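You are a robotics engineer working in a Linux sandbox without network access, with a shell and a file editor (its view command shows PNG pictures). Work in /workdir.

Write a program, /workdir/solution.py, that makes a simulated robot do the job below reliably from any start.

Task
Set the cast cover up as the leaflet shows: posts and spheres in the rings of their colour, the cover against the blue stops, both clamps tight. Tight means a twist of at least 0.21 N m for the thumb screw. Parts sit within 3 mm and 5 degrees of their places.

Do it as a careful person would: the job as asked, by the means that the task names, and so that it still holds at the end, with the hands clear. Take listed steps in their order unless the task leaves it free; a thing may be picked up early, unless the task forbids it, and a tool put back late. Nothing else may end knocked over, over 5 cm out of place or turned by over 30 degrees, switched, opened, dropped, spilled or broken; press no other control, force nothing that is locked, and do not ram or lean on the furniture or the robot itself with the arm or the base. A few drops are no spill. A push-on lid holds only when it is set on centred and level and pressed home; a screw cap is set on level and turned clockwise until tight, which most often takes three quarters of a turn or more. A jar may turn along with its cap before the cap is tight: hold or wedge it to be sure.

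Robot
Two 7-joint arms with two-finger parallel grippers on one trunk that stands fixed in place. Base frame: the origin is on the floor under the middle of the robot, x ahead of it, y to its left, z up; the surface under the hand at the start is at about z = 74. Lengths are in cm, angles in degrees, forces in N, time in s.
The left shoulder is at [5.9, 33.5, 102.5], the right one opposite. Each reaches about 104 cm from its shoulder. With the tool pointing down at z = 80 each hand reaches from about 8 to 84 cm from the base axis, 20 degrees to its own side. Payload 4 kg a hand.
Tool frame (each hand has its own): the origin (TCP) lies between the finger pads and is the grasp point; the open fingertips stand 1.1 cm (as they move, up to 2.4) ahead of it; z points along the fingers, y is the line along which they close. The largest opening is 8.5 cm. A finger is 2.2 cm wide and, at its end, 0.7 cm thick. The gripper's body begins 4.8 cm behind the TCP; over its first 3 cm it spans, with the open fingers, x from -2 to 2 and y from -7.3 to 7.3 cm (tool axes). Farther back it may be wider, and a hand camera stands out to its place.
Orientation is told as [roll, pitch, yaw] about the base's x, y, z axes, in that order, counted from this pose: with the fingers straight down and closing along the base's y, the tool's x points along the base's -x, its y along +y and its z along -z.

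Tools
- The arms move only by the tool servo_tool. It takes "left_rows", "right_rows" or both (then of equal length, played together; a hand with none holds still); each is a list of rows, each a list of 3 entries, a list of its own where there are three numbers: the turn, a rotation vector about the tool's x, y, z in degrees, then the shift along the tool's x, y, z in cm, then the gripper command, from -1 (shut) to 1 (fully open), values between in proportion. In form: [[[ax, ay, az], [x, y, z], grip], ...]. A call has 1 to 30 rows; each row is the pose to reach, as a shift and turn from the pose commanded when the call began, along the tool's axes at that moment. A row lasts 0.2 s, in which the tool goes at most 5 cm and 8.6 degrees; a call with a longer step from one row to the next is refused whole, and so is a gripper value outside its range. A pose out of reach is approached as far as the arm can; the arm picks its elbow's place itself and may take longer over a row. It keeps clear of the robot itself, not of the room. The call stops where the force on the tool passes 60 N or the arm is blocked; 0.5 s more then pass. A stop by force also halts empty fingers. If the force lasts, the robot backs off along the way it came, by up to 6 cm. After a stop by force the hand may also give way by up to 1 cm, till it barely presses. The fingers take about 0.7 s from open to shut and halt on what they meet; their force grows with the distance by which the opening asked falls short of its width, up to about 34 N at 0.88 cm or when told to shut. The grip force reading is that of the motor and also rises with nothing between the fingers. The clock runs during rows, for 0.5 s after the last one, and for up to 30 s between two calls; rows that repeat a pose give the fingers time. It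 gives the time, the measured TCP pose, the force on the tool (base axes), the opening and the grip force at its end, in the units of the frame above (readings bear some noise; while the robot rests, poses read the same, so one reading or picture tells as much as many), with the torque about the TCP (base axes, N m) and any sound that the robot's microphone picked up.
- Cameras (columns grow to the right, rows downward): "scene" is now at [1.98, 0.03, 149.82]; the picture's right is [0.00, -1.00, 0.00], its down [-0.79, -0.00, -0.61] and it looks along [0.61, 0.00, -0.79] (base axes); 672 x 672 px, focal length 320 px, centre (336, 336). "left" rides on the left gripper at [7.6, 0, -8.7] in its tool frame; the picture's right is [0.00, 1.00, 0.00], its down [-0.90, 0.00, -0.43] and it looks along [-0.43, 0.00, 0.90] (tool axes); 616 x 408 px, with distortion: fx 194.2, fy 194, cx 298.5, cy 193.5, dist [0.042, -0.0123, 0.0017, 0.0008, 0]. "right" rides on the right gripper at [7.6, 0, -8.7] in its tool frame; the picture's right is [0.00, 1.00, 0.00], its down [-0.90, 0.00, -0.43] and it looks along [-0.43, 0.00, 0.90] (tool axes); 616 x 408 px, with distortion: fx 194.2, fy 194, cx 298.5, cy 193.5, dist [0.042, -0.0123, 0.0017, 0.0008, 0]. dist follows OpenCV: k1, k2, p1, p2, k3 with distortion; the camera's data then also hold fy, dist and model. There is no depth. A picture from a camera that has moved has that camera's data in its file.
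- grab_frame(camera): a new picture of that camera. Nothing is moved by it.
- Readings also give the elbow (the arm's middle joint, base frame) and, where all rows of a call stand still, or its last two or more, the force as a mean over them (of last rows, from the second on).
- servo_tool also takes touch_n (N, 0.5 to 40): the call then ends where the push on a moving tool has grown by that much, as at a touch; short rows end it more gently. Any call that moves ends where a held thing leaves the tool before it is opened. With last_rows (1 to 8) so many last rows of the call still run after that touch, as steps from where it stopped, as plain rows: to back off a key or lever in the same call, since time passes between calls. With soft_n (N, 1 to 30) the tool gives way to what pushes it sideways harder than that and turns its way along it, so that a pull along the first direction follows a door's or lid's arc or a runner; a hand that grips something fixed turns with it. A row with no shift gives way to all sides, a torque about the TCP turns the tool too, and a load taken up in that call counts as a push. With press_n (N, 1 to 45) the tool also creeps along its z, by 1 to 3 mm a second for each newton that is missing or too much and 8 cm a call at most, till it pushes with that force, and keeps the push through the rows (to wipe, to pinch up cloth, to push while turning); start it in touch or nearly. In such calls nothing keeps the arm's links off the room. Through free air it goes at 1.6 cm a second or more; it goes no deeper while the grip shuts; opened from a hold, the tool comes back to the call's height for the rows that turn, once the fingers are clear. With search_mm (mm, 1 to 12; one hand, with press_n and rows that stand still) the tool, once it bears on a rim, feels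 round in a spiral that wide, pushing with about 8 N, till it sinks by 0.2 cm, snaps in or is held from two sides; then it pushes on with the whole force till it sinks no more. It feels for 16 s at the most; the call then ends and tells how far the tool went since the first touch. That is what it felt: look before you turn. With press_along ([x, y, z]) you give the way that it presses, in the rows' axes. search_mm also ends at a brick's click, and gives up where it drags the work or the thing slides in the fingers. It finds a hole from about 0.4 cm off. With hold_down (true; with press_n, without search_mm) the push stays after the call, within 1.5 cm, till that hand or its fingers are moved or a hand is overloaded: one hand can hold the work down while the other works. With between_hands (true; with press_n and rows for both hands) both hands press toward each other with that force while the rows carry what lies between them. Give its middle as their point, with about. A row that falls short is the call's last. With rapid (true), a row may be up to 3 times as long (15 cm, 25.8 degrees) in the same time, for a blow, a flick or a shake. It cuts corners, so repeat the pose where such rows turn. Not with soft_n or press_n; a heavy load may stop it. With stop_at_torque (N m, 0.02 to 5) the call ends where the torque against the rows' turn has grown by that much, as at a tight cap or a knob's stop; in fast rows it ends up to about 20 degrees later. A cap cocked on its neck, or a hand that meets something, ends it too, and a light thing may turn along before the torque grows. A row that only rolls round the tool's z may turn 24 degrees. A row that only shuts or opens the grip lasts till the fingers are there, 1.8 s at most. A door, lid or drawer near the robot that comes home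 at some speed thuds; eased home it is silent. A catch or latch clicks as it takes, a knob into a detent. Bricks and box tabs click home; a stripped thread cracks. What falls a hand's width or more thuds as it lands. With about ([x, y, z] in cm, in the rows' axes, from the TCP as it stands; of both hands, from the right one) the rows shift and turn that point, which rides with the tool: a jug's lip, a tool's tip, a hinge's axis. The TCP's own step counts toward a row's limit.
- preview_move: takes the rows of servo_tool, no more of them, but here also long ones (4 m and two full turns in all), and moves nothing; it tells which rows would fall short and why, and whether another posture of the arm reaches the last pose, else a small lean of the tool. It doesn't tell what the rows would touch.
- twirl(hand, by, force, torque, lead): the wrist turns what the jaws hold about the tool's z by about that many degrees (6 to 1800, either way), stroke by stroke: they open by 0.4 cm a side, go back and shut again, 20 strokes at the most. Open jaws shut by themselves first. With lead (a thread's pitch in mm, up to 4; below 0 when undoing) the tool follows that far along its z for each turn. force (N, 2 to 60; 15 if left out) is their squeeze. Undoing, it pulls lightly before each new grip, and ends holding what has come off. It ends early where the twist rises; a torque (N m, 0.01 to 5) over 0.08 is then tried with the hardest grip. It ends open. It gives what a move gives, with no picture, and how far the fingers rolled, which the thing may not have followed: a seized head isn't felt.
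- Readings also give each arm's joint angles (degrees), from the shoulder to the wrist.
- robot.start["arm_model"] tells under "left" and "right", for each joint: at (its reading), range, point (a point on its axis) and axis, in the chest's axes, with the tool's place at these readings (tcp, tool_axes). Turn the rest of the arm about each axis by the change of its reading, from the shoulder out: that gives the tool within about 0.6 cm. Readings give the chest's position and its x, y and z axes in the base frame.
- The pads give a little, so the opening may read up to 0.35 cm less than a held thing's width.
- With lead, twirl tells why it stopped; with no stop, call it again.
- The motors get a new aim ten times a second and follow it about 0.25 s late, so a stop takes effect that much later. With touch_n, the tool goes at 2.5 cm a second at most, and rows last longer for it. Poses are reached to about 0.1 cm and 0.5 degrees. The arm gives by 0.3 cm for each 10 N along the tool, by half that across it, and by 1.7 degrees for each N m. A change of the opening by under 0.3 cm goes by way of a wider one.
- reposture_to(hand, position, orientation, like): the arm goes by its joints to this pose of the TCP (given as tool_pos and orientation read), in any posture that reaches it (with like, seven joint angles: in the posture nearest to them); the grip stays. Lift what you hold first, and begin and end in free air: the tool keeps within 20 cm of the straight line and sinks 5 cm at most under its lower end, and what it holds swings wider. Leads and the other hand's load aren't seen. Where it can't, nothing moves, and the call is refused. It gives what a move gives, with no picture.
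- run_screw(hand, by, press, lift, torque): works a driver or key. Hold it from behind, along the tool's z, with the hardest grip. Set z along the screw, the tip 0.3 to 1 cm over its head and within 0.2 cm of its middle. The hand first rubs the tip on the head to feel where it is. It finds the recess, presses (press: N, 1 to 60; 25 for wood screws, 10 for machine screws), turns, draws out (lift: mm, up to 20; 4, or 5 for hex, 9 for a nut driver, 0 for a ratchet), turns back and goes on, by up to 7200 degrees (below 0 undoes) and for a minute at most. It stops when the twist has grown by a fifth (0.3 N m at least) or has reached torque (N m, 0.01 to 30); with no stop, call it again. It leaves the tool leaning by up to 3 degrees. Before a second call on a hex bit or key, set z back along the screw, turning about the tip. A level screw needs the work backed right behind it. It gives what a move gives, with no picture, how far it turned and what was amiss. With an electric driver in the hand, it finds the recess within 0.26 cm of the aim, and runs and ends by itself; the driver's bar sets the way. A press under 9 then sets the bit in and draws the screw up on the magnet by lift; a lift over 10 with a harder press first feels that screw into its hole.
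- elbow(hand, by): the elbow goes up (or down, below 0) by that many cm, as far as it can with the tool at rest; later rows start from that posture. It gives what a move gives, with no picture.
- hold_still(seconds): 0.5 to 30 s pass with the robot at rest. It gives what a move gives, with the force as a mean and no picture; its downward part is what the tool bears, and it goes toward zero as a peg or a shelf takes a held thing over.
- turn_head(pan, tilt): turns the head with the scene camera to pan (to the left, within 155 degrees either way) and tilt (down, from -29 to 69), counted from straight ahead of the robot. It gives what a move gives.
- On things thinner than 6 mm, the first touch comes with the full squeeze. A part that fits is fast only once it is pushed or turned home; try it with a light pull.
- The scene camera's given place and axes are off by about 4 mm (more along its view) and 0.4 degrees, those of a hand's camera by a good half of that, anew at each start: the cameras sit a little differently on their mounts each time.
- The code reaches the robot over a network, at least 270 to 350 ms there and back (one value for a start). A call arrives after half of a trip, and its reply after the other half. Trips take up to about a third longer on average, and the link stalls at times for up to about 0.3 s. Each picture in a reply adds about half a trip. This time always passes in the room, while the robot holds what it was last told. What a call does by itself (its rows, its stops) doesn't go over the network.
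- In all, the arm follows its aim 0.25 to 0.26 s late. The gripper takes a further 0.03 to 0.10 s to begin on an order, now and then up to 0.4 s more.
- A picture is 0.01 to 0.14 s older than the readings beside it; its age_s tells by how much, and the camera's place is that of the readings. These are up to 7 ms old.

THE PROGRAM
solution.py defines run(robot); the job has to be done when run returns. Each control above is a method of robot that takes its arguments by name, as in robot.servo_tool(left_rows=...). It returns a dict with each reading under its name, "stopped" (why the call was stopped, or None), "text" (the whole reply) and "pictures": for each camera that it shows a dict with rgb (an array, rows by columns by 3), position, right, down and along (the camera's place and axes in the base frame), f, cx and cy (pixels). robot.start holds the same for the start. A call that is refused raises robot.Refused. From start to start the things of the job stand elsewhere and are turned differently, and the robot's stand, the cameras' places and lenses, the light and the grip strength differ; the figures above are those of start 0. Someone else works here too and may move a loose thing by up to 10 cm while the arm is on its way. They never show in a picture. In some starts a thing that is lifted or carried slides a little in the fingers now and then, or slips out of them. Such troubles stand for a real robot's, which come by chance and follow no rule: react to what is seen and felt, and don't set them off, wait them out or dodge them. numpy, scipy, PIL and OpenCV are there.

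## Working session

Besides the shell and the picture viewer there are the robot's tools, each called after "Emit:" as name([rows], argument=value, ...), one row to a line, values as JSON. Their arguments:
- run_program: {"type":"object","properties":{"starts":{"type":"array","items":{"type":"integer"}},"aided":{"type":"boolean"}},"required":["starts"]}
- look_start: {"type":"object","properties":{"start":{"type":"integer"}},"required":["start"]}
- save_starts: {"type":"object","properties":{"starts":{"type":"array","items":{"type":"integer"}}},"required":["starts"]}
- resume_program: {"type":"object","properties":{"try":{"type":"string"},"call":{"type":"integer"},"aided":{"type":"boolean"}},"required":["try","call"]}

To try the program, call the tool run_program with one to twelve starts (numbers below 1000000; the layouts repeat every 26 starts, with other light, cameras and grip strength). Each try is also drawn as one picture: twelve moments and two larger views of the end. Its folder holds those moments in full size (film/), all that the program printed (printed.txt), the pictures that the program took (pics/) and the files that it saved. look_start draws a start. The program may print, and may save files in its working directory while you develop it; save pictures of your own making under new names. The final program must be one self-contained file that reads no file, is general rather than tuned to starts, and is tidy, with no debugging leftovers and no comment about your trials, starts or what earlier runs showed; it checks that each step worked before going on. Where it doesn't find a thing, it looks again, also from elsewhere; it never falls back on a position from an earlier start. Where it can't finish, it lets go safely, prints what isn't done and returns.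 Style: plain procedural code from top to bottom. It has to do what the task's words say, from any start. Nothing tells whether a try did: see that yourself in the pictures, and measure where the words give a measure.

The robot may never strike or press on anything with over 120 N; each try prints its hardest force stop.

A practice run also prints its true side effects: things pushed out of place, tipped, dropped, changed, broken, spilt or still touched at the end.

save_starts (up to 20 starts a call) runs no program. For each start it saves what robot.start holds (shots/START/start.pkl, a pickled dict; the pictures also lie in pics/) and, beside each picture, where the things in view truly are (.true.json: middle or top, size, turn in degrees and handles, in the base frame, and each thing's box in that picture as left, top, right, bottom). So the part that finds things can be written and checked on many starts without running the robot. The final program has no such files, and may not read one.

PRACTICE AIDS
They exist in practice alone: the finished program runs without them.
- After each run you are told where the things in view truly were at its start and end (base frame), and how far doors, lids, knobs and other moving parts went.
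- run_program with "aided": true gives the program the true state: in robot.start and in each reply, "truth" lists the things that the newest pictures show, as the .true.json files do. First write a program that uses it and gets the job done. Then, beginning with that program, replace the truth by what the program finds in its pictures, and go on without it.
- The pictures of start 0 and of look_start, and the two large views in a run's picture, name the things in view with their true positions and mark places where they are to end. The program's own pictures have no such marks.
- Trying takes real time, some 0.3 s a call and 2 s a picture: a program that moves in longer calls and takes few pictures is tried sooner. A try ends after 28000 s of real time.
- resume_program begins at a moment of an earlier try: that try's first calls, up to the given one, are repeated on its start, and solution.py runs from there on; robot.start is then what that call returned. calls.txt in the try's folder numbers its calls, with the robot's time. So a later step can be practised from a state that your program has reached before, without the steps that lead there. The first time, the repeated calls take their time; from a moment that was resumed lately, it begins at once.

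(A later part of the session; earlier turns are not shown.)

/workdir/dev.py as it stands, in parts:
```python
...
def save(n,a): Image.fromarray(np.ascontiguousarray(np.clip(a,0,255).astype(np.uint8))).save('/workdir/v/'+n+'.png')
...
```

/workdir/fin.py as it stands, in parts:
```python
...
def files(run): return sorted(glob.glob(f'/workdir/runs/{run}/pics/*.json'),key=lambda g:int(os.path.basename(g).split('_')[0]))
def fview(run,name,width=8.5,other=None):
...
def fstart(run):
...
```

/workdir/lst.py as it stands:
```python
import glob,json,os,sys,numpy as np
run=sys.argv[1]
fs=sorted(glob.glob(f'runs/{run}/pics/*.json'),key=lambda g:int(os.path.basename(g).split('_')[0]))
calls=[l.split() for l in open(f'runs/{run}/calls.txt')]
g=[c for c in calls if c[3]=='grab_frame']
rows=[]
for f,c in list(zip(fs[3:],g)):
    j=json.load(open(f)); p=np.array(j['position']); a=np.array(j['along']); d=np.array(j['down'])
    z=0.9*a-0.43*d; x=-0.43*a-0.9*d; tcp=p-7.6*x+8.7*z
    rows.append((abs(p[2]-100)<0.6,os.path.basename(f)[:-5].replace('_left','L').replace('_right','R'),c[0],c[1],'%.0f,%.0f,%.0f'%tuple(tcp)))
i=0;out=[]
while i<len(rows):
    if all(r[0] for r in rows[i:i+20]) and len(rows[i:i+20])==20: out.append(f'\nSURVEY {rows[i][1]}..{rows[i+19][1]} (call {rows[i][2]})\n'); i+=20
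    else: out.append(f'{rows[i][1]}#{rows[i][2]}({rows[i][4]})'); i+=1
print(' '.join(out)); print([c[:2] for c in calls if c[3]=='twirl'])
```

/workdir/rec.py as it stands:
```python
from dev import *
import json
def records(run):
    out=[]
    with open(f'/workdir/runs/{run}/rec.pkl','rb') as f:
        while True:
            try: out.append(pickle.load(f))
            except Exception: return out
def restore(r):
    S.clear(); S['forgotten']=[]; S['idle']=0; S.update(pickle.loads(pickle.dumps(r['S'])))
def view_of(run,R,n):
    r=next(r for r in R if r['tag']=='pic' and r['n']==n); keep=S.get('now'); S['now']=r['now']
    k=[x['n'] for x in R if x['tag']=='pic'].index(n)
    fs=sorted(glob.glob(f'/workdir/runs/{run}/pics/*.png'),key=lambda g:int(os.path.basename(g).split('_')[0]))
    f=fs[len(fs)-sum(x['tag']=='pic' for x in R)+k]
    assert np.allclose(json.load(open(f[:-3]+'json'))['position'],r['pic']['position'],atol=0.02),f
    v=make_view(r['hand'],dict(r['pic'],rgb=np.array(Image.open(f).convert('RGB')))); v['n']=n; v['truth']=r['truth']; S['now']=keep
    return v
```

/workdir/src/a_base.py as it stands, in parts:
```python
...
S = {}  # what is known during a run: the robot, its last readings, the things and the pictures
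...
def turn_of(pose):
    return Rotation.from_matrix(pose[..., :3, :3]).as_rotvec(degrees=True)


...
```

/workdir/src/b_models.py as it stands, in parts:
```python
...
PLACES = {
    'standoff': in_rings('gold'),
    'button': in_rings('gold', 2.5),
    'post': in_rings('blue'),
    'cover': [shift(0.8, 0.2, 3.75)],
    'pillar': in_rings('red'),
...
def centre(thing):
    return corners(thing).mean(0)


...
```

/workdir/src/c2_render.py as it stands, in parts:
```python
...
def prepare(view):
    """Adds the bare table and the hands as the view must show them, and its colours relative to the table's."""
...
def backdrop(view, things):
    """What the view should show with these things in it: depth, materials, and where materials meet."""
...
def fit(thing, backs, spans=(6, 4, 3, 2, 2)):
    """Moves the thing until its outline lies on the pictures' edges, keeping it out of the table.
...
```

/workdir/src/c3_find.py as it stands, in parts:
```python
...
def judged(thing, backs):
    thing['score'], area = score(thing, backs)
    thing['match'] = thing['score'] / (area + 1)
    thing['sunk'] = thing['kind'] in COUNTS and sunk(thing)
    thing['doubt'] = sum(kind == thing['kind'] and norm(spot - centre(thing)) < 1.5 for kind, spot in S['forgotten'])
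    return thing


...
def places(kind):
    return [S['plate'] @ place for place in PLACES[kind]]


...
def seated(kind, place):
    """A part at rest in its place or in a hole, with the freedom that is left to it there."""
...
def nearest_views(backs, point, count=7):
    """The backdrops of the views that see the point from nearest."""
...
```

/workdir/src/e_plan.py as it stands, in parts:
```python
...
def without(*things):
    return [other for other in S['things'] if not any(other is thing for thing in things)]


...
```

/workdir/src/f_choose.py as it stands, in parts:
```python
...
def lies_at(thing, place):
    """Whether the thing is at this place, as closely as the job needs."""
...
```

```bash
cd /workdir && cat w14.py; echo ------; cat fin.py | head -40; echo -----; grep -n 'def lies_at' -A14 solution.py; grep -n 'def find_large' -A30 solution.py
```

```text
from rec import *
run='022_start127'; R=records(run); L=[r for r in R if r['tag']=='large']; print([(r['n'],len(r['views'])) for r in L]); ims=[]; seen=set()
for r in L:
    if r['n'] in seen or r['n'] not in eval(sys.argv[1]): continue
    seen.add(r['n']); restore(r); V=[prepare(view_of(run,R,k)) for k in r['views']]; t0=time.time(); find_large(V)
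    c=[t for t in S['things'] if t['kind']=='cover']
    print(r['n'],len(V),'%.0fs'%(time.time()-t0),[(boxcentre(t),round(tilt(t)),round(t['match'],2),round(t['support'],2)) for t in c],flush=True)
    if c and len(V)>2 and len(ims)<8: ims+=crops(c[0],V,without(c[0]),n=4,size=300)
if ims: sheet(ims,4,n=sys.argv[2])
------
# views of a run of the final build, from its pictures alone
from dev import *
import json
def tool_of(j):
    p,a,d,r=(np.array(j[k],float) for k in ('position','along','down','right'))
    z=unit(0.9*a-0.43*d); x=unit(-0.43*a-0.9*d); return pose_from(p-7.6*x+8.7*z,[x,r,z])
def files(run): return sorted(glob.glob(f'/workdir/runs/{run}/pics/*.json'),key=lambda g:int(os.path.basename(g).split('_')[0]))
def fview(run,name,width=8.5,other=None):
    f=f'/workdir/runs/{run}/pics/{name}.json'; j=json.load(open(f)); hand=name.split('_')[1]
    S['now']={h+k:v for h in HANDS for k,v in (('_orientation',[0,0,0]),('_tool_pos',[0,0,300]),('_width',8.5))}
    v=make_view(hand,dict(j,rgb=np.array(Image.open(f[:-4]+'png').convert('RGB'))))
    if hand in HANDS:
        v['hands'][HANDS.index(hand)]=(tool_of(j),width)
        if other: v['hands'][1-HANDS.index(hand)]=(tool_of(json.load(open(f'/workdir/runs/{run}/pics/{other[0]}.json'))),other[1])
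    v['n']=name
    return v
def fstart(run):
    S.clear(); S.update(forgotten=[],tan={},mounts={k:np.eye(4) for k in ('left','right','scene')},things=[],load=None)
    N=[os.path.basename(f)[:-5] for f in files(run)]
    first=[fview(run,n) for n in N[:3]]; N=N[3:23]
    V=[fview(run,n,other=(N[i^1],8.5)) for i,n in enumerate(N)]
    cf=f'/workdir/v/fcal_{run}.pkl'
    if os.path.exists(cf): S['mounts'],S['plate']=pickle.load(open(cf,'rb'))
    else:
        S['plate']=calibrate(V+[v for v in first if v['name']!='scene'],find_plate(first)); pickle.dump((S['mounts'],S['plate']),open(cf,'wb'))
    for v in V: v['pose']=v['given']@S['mounts'][v['name']]
    S['table'],S['things']=S['plate'][2,3]-1.6,[{'kind':'plate','pose':S['plate']}]
    S['edges']=np.array([[-19,-55],[40,55]]); S['edges']=find_table_edges([prepare(v) for v in V])
    return [prepare(v) for v in V]
def show(t): return '%-8s'%t['kind']+str(boxcentre(t))+' t%3.0f sc%.2f m%.2f s%.3f n%d cr%.1f merit%.2f'%(tilt(t),t['score'],t['match'],t['support'],t['outline'],t.get('credit',1),merit_of(t))
-----
1264:def lies_at(thing, place):
1265-    """Whether the thing is at this place, as closely as the job needs."""
1266-    kind = thing['kind']
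1267-    error = inv(place) @ thing['pose']
1268-    tilt = angle_of(error[2, 2])
1269-    if kind == 'screw':
1270-        tip = apply(error, -SCREW_LENGTH * Z)
1271-        return norm(tip[:2]) < 0.6 and tilt < 9 and -0.4 < error[2, 3] < 1.35 and thing.get('faults', 0) < 2
1272-    if kind in ROUND:
1273-        return norm(error[:3, 3]) < 0.3 and tilt < 6
1274-    return norm(error[:2, 3]) < 0.25 and abs(error[2, 3]) < 0.3 and norm(turn_of(error)) < 4.5
1275-
1276-
1277-def placed(thing):
1278-    """Whether the part is in one of its places; a clamp's parts are so only on top of what they clamp."""
916:def find_large(views):
917-    """Adds the missing fixtures and the cover that the views show."""
918-    for kind in filter(missing, (*FIXTURES, 'cover')):
919-        backs = [backdrop(view, S['things']) for view in views]
920-        guesses = list(filter(convincing, find_flat(kind, backs)))
921-        if kind == 'cover' and not any(guess['support'] > 0.45 for guess in guesses):
922-            guesses += filter(convincing, find_cover_askew(backs))
923-        S['things'] += sorted(guesses, key=merit_of)[-1:]
924-
925-
926-def find_missing(views):
927-    """Searches the views for every thing that is not known yet."""
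928-    find_large(views)
929-    for material, kinds in (('red', ('pillar', 'strap')), ('blue', ('post',)), ('gold', ('standoff',)), ('white', ('sphere',)),
930-                            ('black', ('screw',)), ('steel', ('sphere', 'screw', 'button'))):
931-        for _ in range(2):
932-            wanted = [kind for kind in kinds if missing(kind)]
933-            if wanted:
934-                find_parts(material, wanted, views)
935-        if len(kinds) == 1 or material == 'steel':
936-            find_seated(kinds[-1], views)
937-
938-
939-# ---------------------------------------------------------------- moving
940-
941-def call(name, **arguments):
942-    """The robot's reply; a refused call counts as a stopped one."""
943-    try:
944-        reply = getattr(S['robot'], name)(**arguments)
945-    except S['robot'].Refused as refusal:
946-        return {'stopped': 'refused', 'text': str(refusal)}
```

```bash
cd /workdir && head -20 dev.py; cat > w15.py <<'E'
from fin import *
run='027_start819'
fstart(run)
N=[os.path.basename(f)[:-5] for f in files(run)]
num=lambda n:int(n.split('_')[0])
base=list(S['things'])
lo,hi=eval(sys.argv[1])
M=[n for n in N if lo<=num(n)<=hi]
V=[prepare(fview(run,n,other=(M[i^1],8.5) if len(M)==20 else None)) for i,n in enumerate(M)]
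S['things']=list(base)
for kind in PLACES:
    if kind!='cover':
        S['things']+=[seated(kind,p) for p in places(kind)]
place=places('cover')[0]
c=seated('cover',place); S['things'].append(c)
backs=nearest_views([backdrop(v,without(c)) for v in V],centre(c))
k=judged(fit(c,backs,(4,3,2,2)),backs)
e=inv(place)@k['pose']
print((lo,hi),len(M),'cover error',e[:3,3].round(2),'turn',np.round(turn_of(e),1),'match %.2f support %.2f'%(k['match'],k['support']),lies_at(k,place),flush=True)
E
for r in 703,731 763,792 838,867 1072,1100; do timeout 200 python w15.py "($r)" & sleep 25; done; wait
```

```text
import pickle,glob,time,sys,os
for f in sorted(glob.glob('/workdir/src/[a-w]*.py')): exec(compile(open(f).read(),f,'exec'))
from PIL import Image
np.set_printoptions(suppress=True,linewidth=200,precision=2)
LAY=[0,1,2,3,5,6,8,11,16,18,22,24]
def save(n,a): Image.fromarray(np.ascontiguousarray(np.clip(a,0,255).astype(np.uint8))).save('/workdir/v/'+n+'.png')
def sheet(ims,cols,n='a',sc=1):
    ims=list(ims)
    while len(ims)%cols: ims.append(ims[0]*0)
    a=np.vstack([np.hstack(ims[i:i+cols]) for i in range(0,len(ims),cols)])
    save(n,cv2.resize(a,None,fx=sc,fy=sc,interpolation=cv2.INTER_AREA if sc<1 else cv2.INTER_CUBIC))
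def load(s,run='011'):
    st,O=pickle.load(open(f'/workdir/runs/{run}_start{s}/survey.pkl','rb'))
    S.clear(); S['forgotten']=[]; S['mounts']={k:np.eye(4) for k in ('left','right','scene')}; S['now']=st
    S['shoulder']={h:np.array(st['chest position'])+np.array(st['arm_model'][h]['point'][1]) for h in HANDS}
    first=[make_view(k,p) for k,p in st['pictures'].items()]
    views=[];T={}
    for o in O:
        S['now']=o['r']; views.append(make_view(o['hand'],o))
        for t in o['truth'] or []: T[(t['name'],tuple(t['centre']))]=t
(703, 731) 20 cover error [-0.18  0.37  0.  ] turn [0.  0.  3.5] match 0.58 support 0.41 False
(763, 792) 20 cover error [-0.15  0.4   0.  ] turn [0.  0.  3.7] match 0.59 support 0.40 False
(838, 867) 20 cover error [-0.18  0.4   0.  ] turn [0.  0.  3.5] match 0.59 support 0.33 False
(1072, 1100) 20 cover error [ 0.09 -0.    0.  ] turn [ 0.   0.  -0.1] match 0.58 support 0.43 True
```

```bash
cd /workdir && python - <<'E'
from PIL import Image, ImageDraw
import glob,os,subprocess,re
rows=[]
for run in sorted(r for r in os.listdir('runs') if re.match(r'02[67]_',r)):
    out=subprocess.run(['python','lst.py',run],capture_output=True,text=True).stdout
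    parts=re.split(r'\nSURVEY [^\n]*\n',out)
    for a,b in zip(parts[1:-1],parts[2:]):
        A=re.findall(r'(\d+)([LR])#(\d+)\(([^)]*)\)',a); B=re.findall(r'(\d+)([LR])#(\d+)\(([^)]*)\)',b)
        if A and B:
            print(run,[x[0]+x[1]+'('+x[3]+')' for x in A[-3:]],'->',[x[0]+x[1]+'('+x[3]+')' for x in B[:2]])
            rows.append((run,A[-1],B[min(1,len(B)-1)]))
W,H=462,306
for k in range(0,len(rows),12):
    sub=rows[k:k+12]
    im=Image.new('RGB',(W*4,H*((len(sub)+1)//2)))
    for i,(run,a,b) in enumerate(sub):
        for j,x in enumerate((a,b)):
            n=f"{x[0]}_{'left' if x[1]=='L' else 'right'}"
            p=Image.open(f'runs/{run}/pics/{n}.png').convert('RGB').resize((W,H)); ImageDraw.Draw(p).text((5,H-14),run[4:]+' '+n+(' before' if j==0 else ' after'),fill=(255,255,0))
            im.paste(p,(((i%2)*2+j)*W,(i//2)*H))
    im.save(f'/tmp/ex{k//12}.png')
print(len(rows))
E
```

```text
026_start598 ['195L(61,28,84)', '209L(54,-0,87)', '210R(60,-17,85)'] -> ['254L(71,13,86)', '256L(69,7,86)']
026_start644 ['065R(61,-13,85)', '068L(40,4,87)', '070L(40,11,87)'] -> ['120L(36,13,87)', '122L(38,6,87)']
026_start644 ['513R(52,-17,88)', '516R(38,-46,84)', '518R(42,-51,84)'] -> ['565R(38,-41,84)', '567R(43,-46,84)']
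026_start644 ['684L(44,31,86)', '685R(44,13,91)', '693L(44,31,86)'] -> ['738R(37,-44,91)', '740R(49,-53,83)']
026_start644 ['776L(60,31,86)', '777R(60,13,91)', '782L(60,31,86)'] -> ['818R(35,-46,91)']
026_start678 ['208L(52,20,85)', '209R(47,2,87)', '216L(52,20,85)'] -> ['254R(34,-45,91)', '257R(58,-2,87)']
026_start678 ['377R(59,-15,85)', '379L(55,33,87)', '381L(61,36,87)'] -> ['428L(50,30,87)', '430L(56,34,87)']
026_start734 ['275L(59,47,86)', '278L(61,39,85)', '280L(56,44,85)'] -> ['327L(56,40,85)', '329L(51,45,85)']
026_start734 ['443R(57,10,90)', '446L(67,9,85)', '448L(74,9,85)'] -> ['492L(66,8,85)', '494L(74,9,85)']
026_start734 ['515R(61,-23,85)', '517R(68,-14,86)', '520R(71,-8,86)'] -> ['565R(63,-18,86)', '567R(60,-12,86)']
026_start734 ['622R(53,-35,84)', '625R(46,-49,84)', '627R(53,-49,84)'] -> ['671R(43,-44,85)', '673R(39,-38,85)']
026_start734 ['671R(43,-44,85)', '673R(39,-38,85)', '685R(46,-38,85)'] -> ['722R(47,-52,83)', '724R(41,-48,83)']
026_start734 ['722R(47,-52,83)', '724R(41,-48,83)'] -> ['768R(41,-36,85)', '770R(48,-36,85)']
026_start763 ['086L(36,42,87)', '088L(33,49,87)'] -> ['136L(34,37,86)', '138L(31,43,86)']
027_start792 ['581L(55,31,86)', '582R(55,13,90)', '589L(55,31,86)'] -> ['624R(34,-50,91)']
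027_start819 ['136R(56,-12,85)', '139L(35,10,86)', '141L(34,16,86)'] -> ['193L(45,20,86)', '195L(38,20,86)']
027_start819 ['690R(39,13,91)', '695L(39,31,87)', '696R(37,13,89)'] -> ['735L(36,-4,88)', '737L(39,-11,88)']
027_start819 ['735L(36,-4,88)', '737L(39,-11,88)'] -> ['795L(38,-14,88)', '797L(38,-7,88)']
027_start819 ['810L(51,23,85)', '812L(54,18,88)', '814L(47,18,88)'] -> ['869L(47,21,88)', '871L(53,16,88)']
027_start882 ['138R(62,-11,85)', '141L(70,11,86)', '144L(72,18,86)'] -> ['195R(77,8,83)', '197R(71,10,83)']
027_start882 ['377R(53,-51,81)', '387L(57,25,85)', '388R(55,7,87)'] -> ['430L(73,19,86)', '432L(72,12,86)']
027_start882 ['477R(65,-3,86)', '479L(44,60,85)', '481L(51,61,85)'] -> ['527L(44,26,85)', '529L(44,34,85)']
027_start882 ['865L(65,17,87)', '866R(65,-1,91)', '873L(65,17,87)'] -> ['940L(67,24,89)', '941R(53,-23,91)']
027_start892 ['231R(63,-7,85)', '234L(52,30,85)', '236L(51,37,85)'] -> ['281L(51,29,85)', '283L(44,30,85)']
027_start892 ['281L(51,29,85)', '283L(44,30,85)'] -> ['329L(52,42,84)', '331L(45,42,85)']
027_start915 ['276R(55,-1,85)', '279L(47,57,89)', '281L(40,58,89)'] -> ['329L(38,55,89)', '331L(45,55,89)']
26
```

View /tmp/ex0.png

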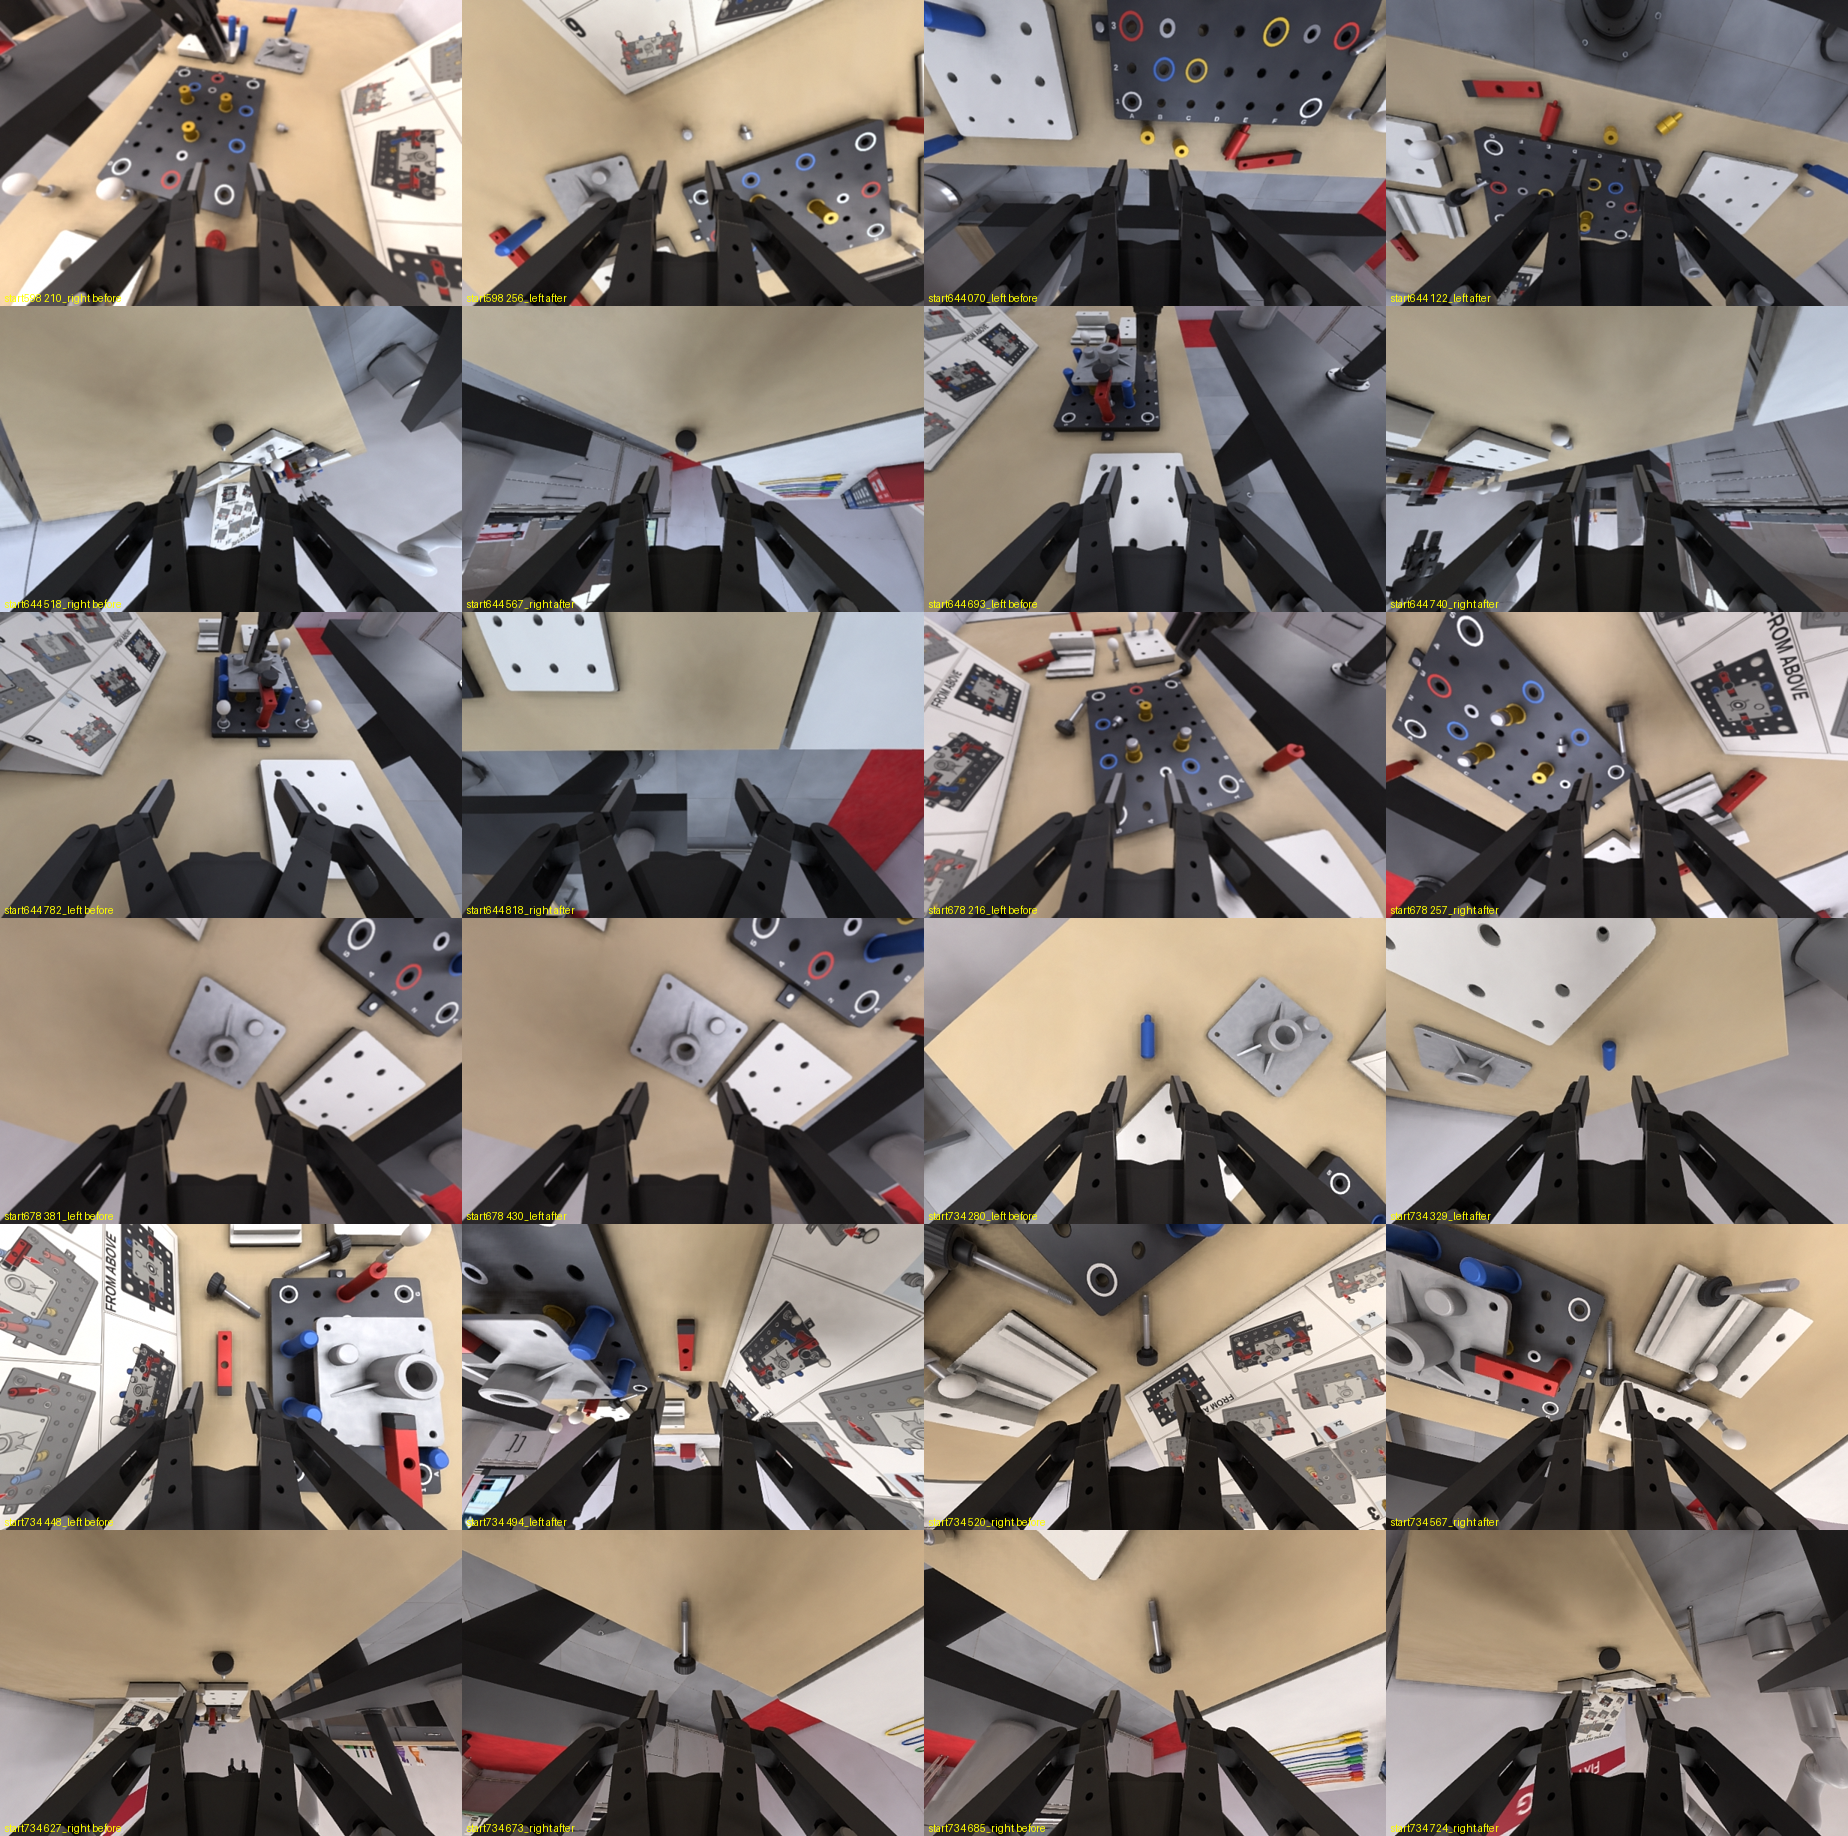

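View /tmp/ex1.png

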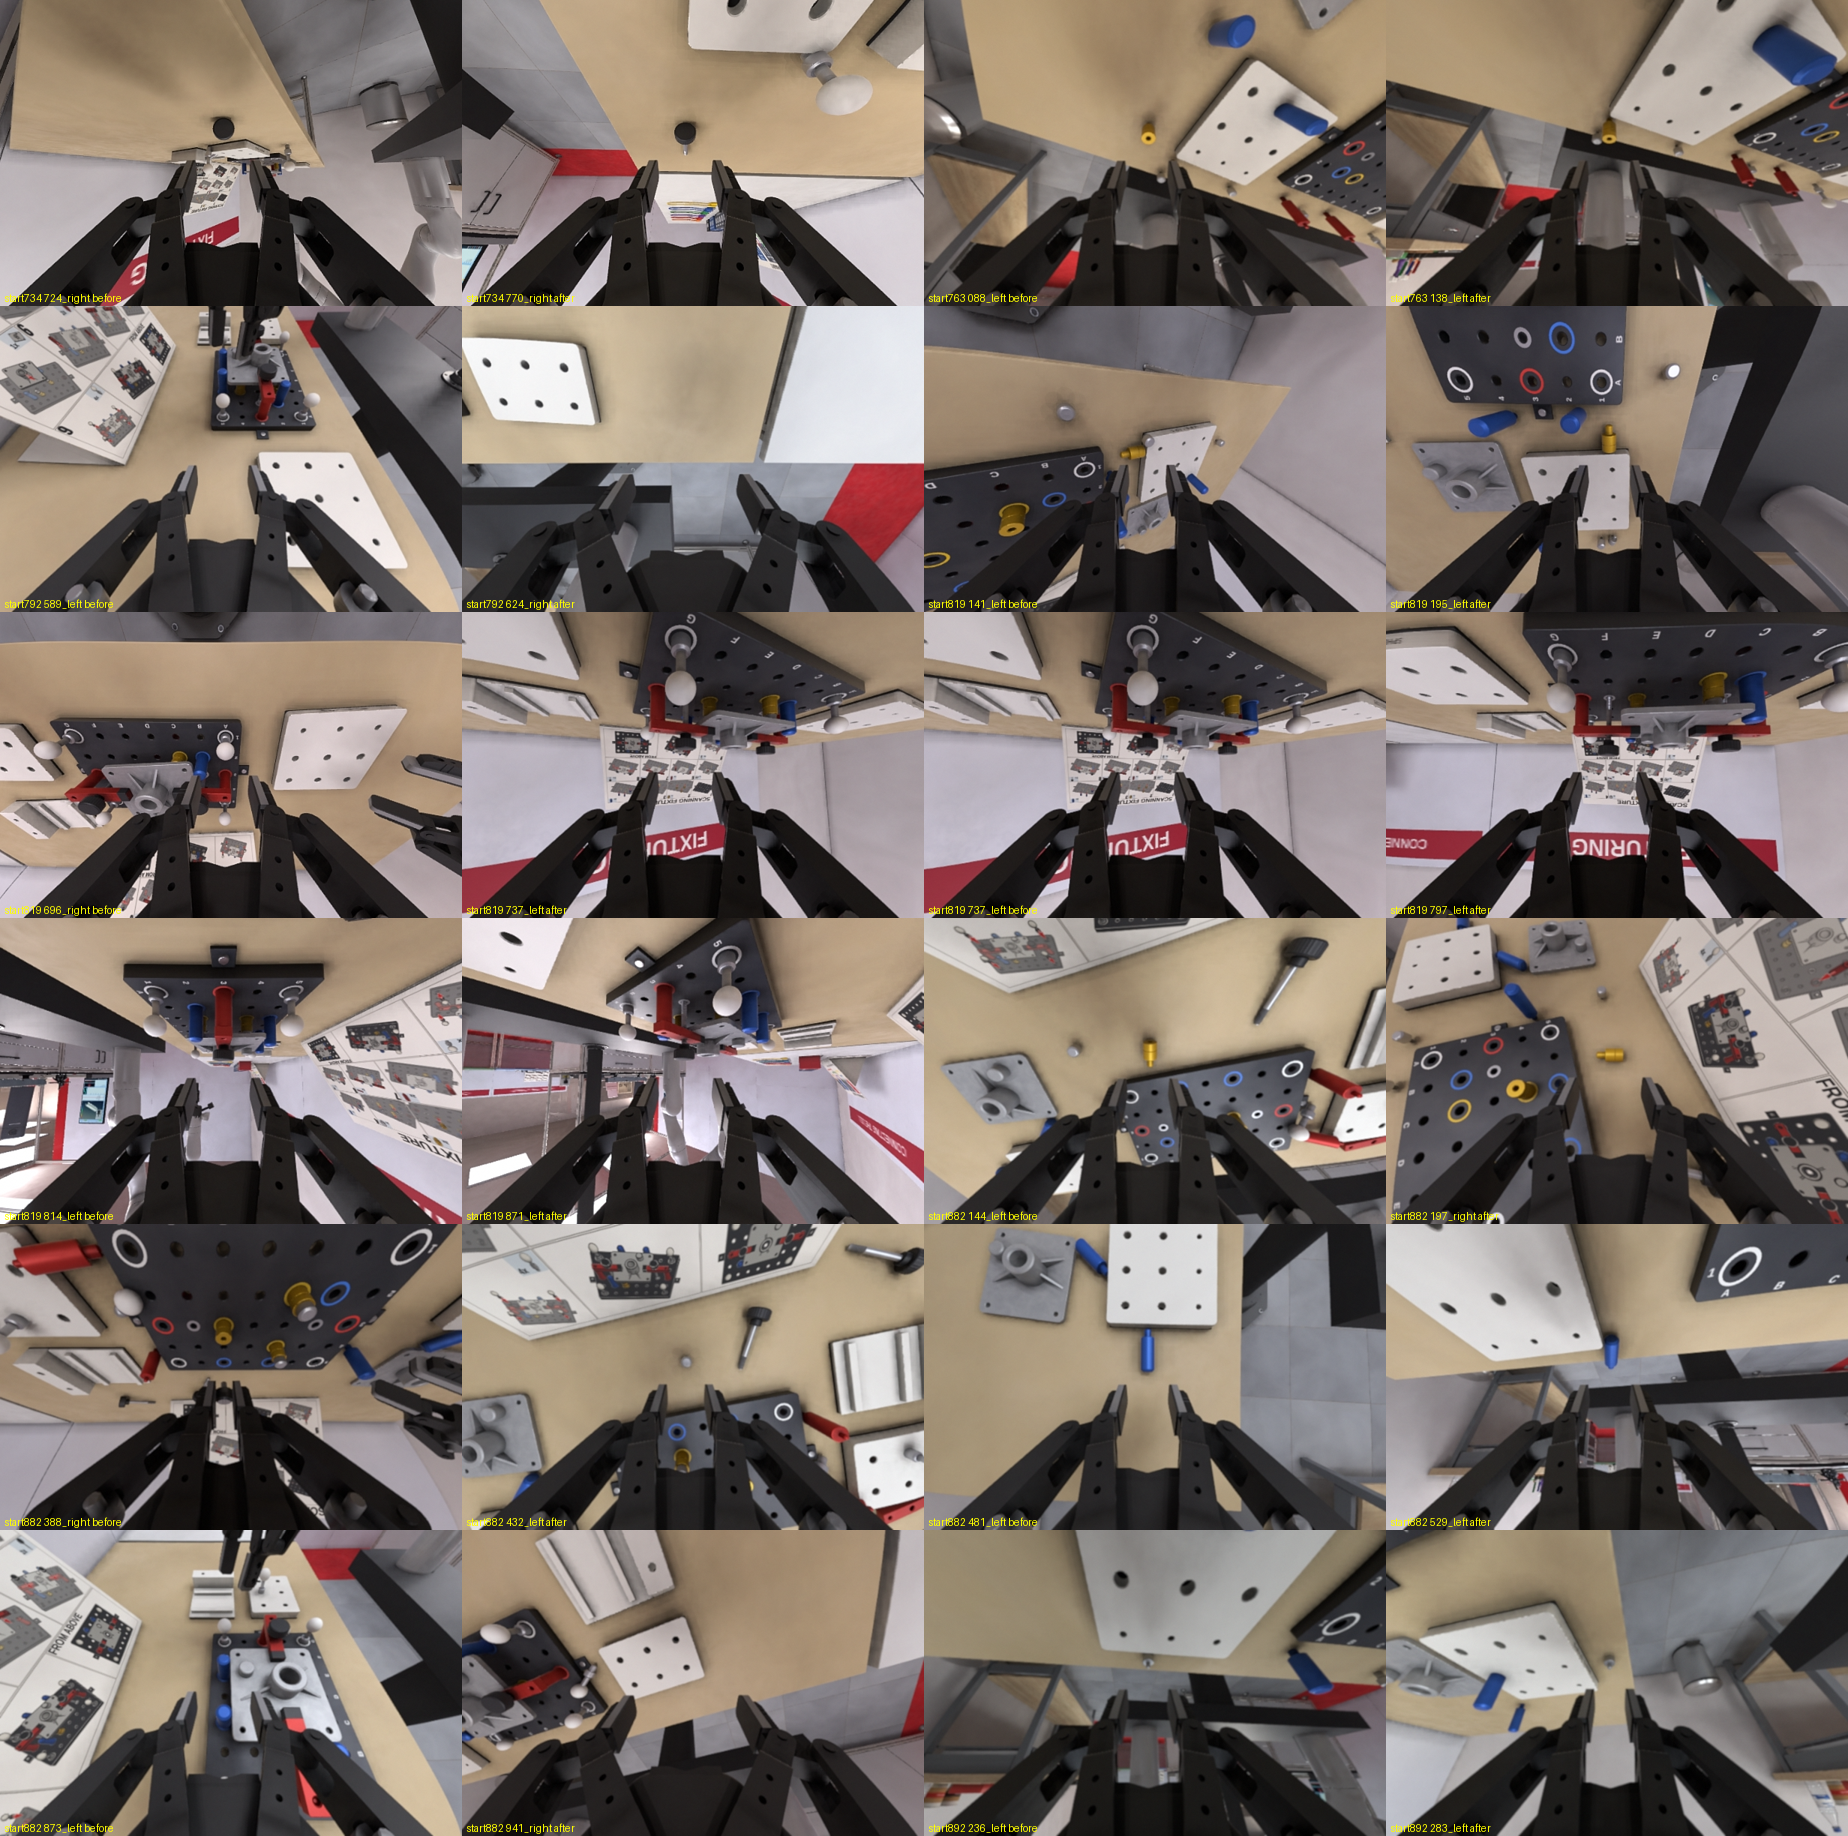

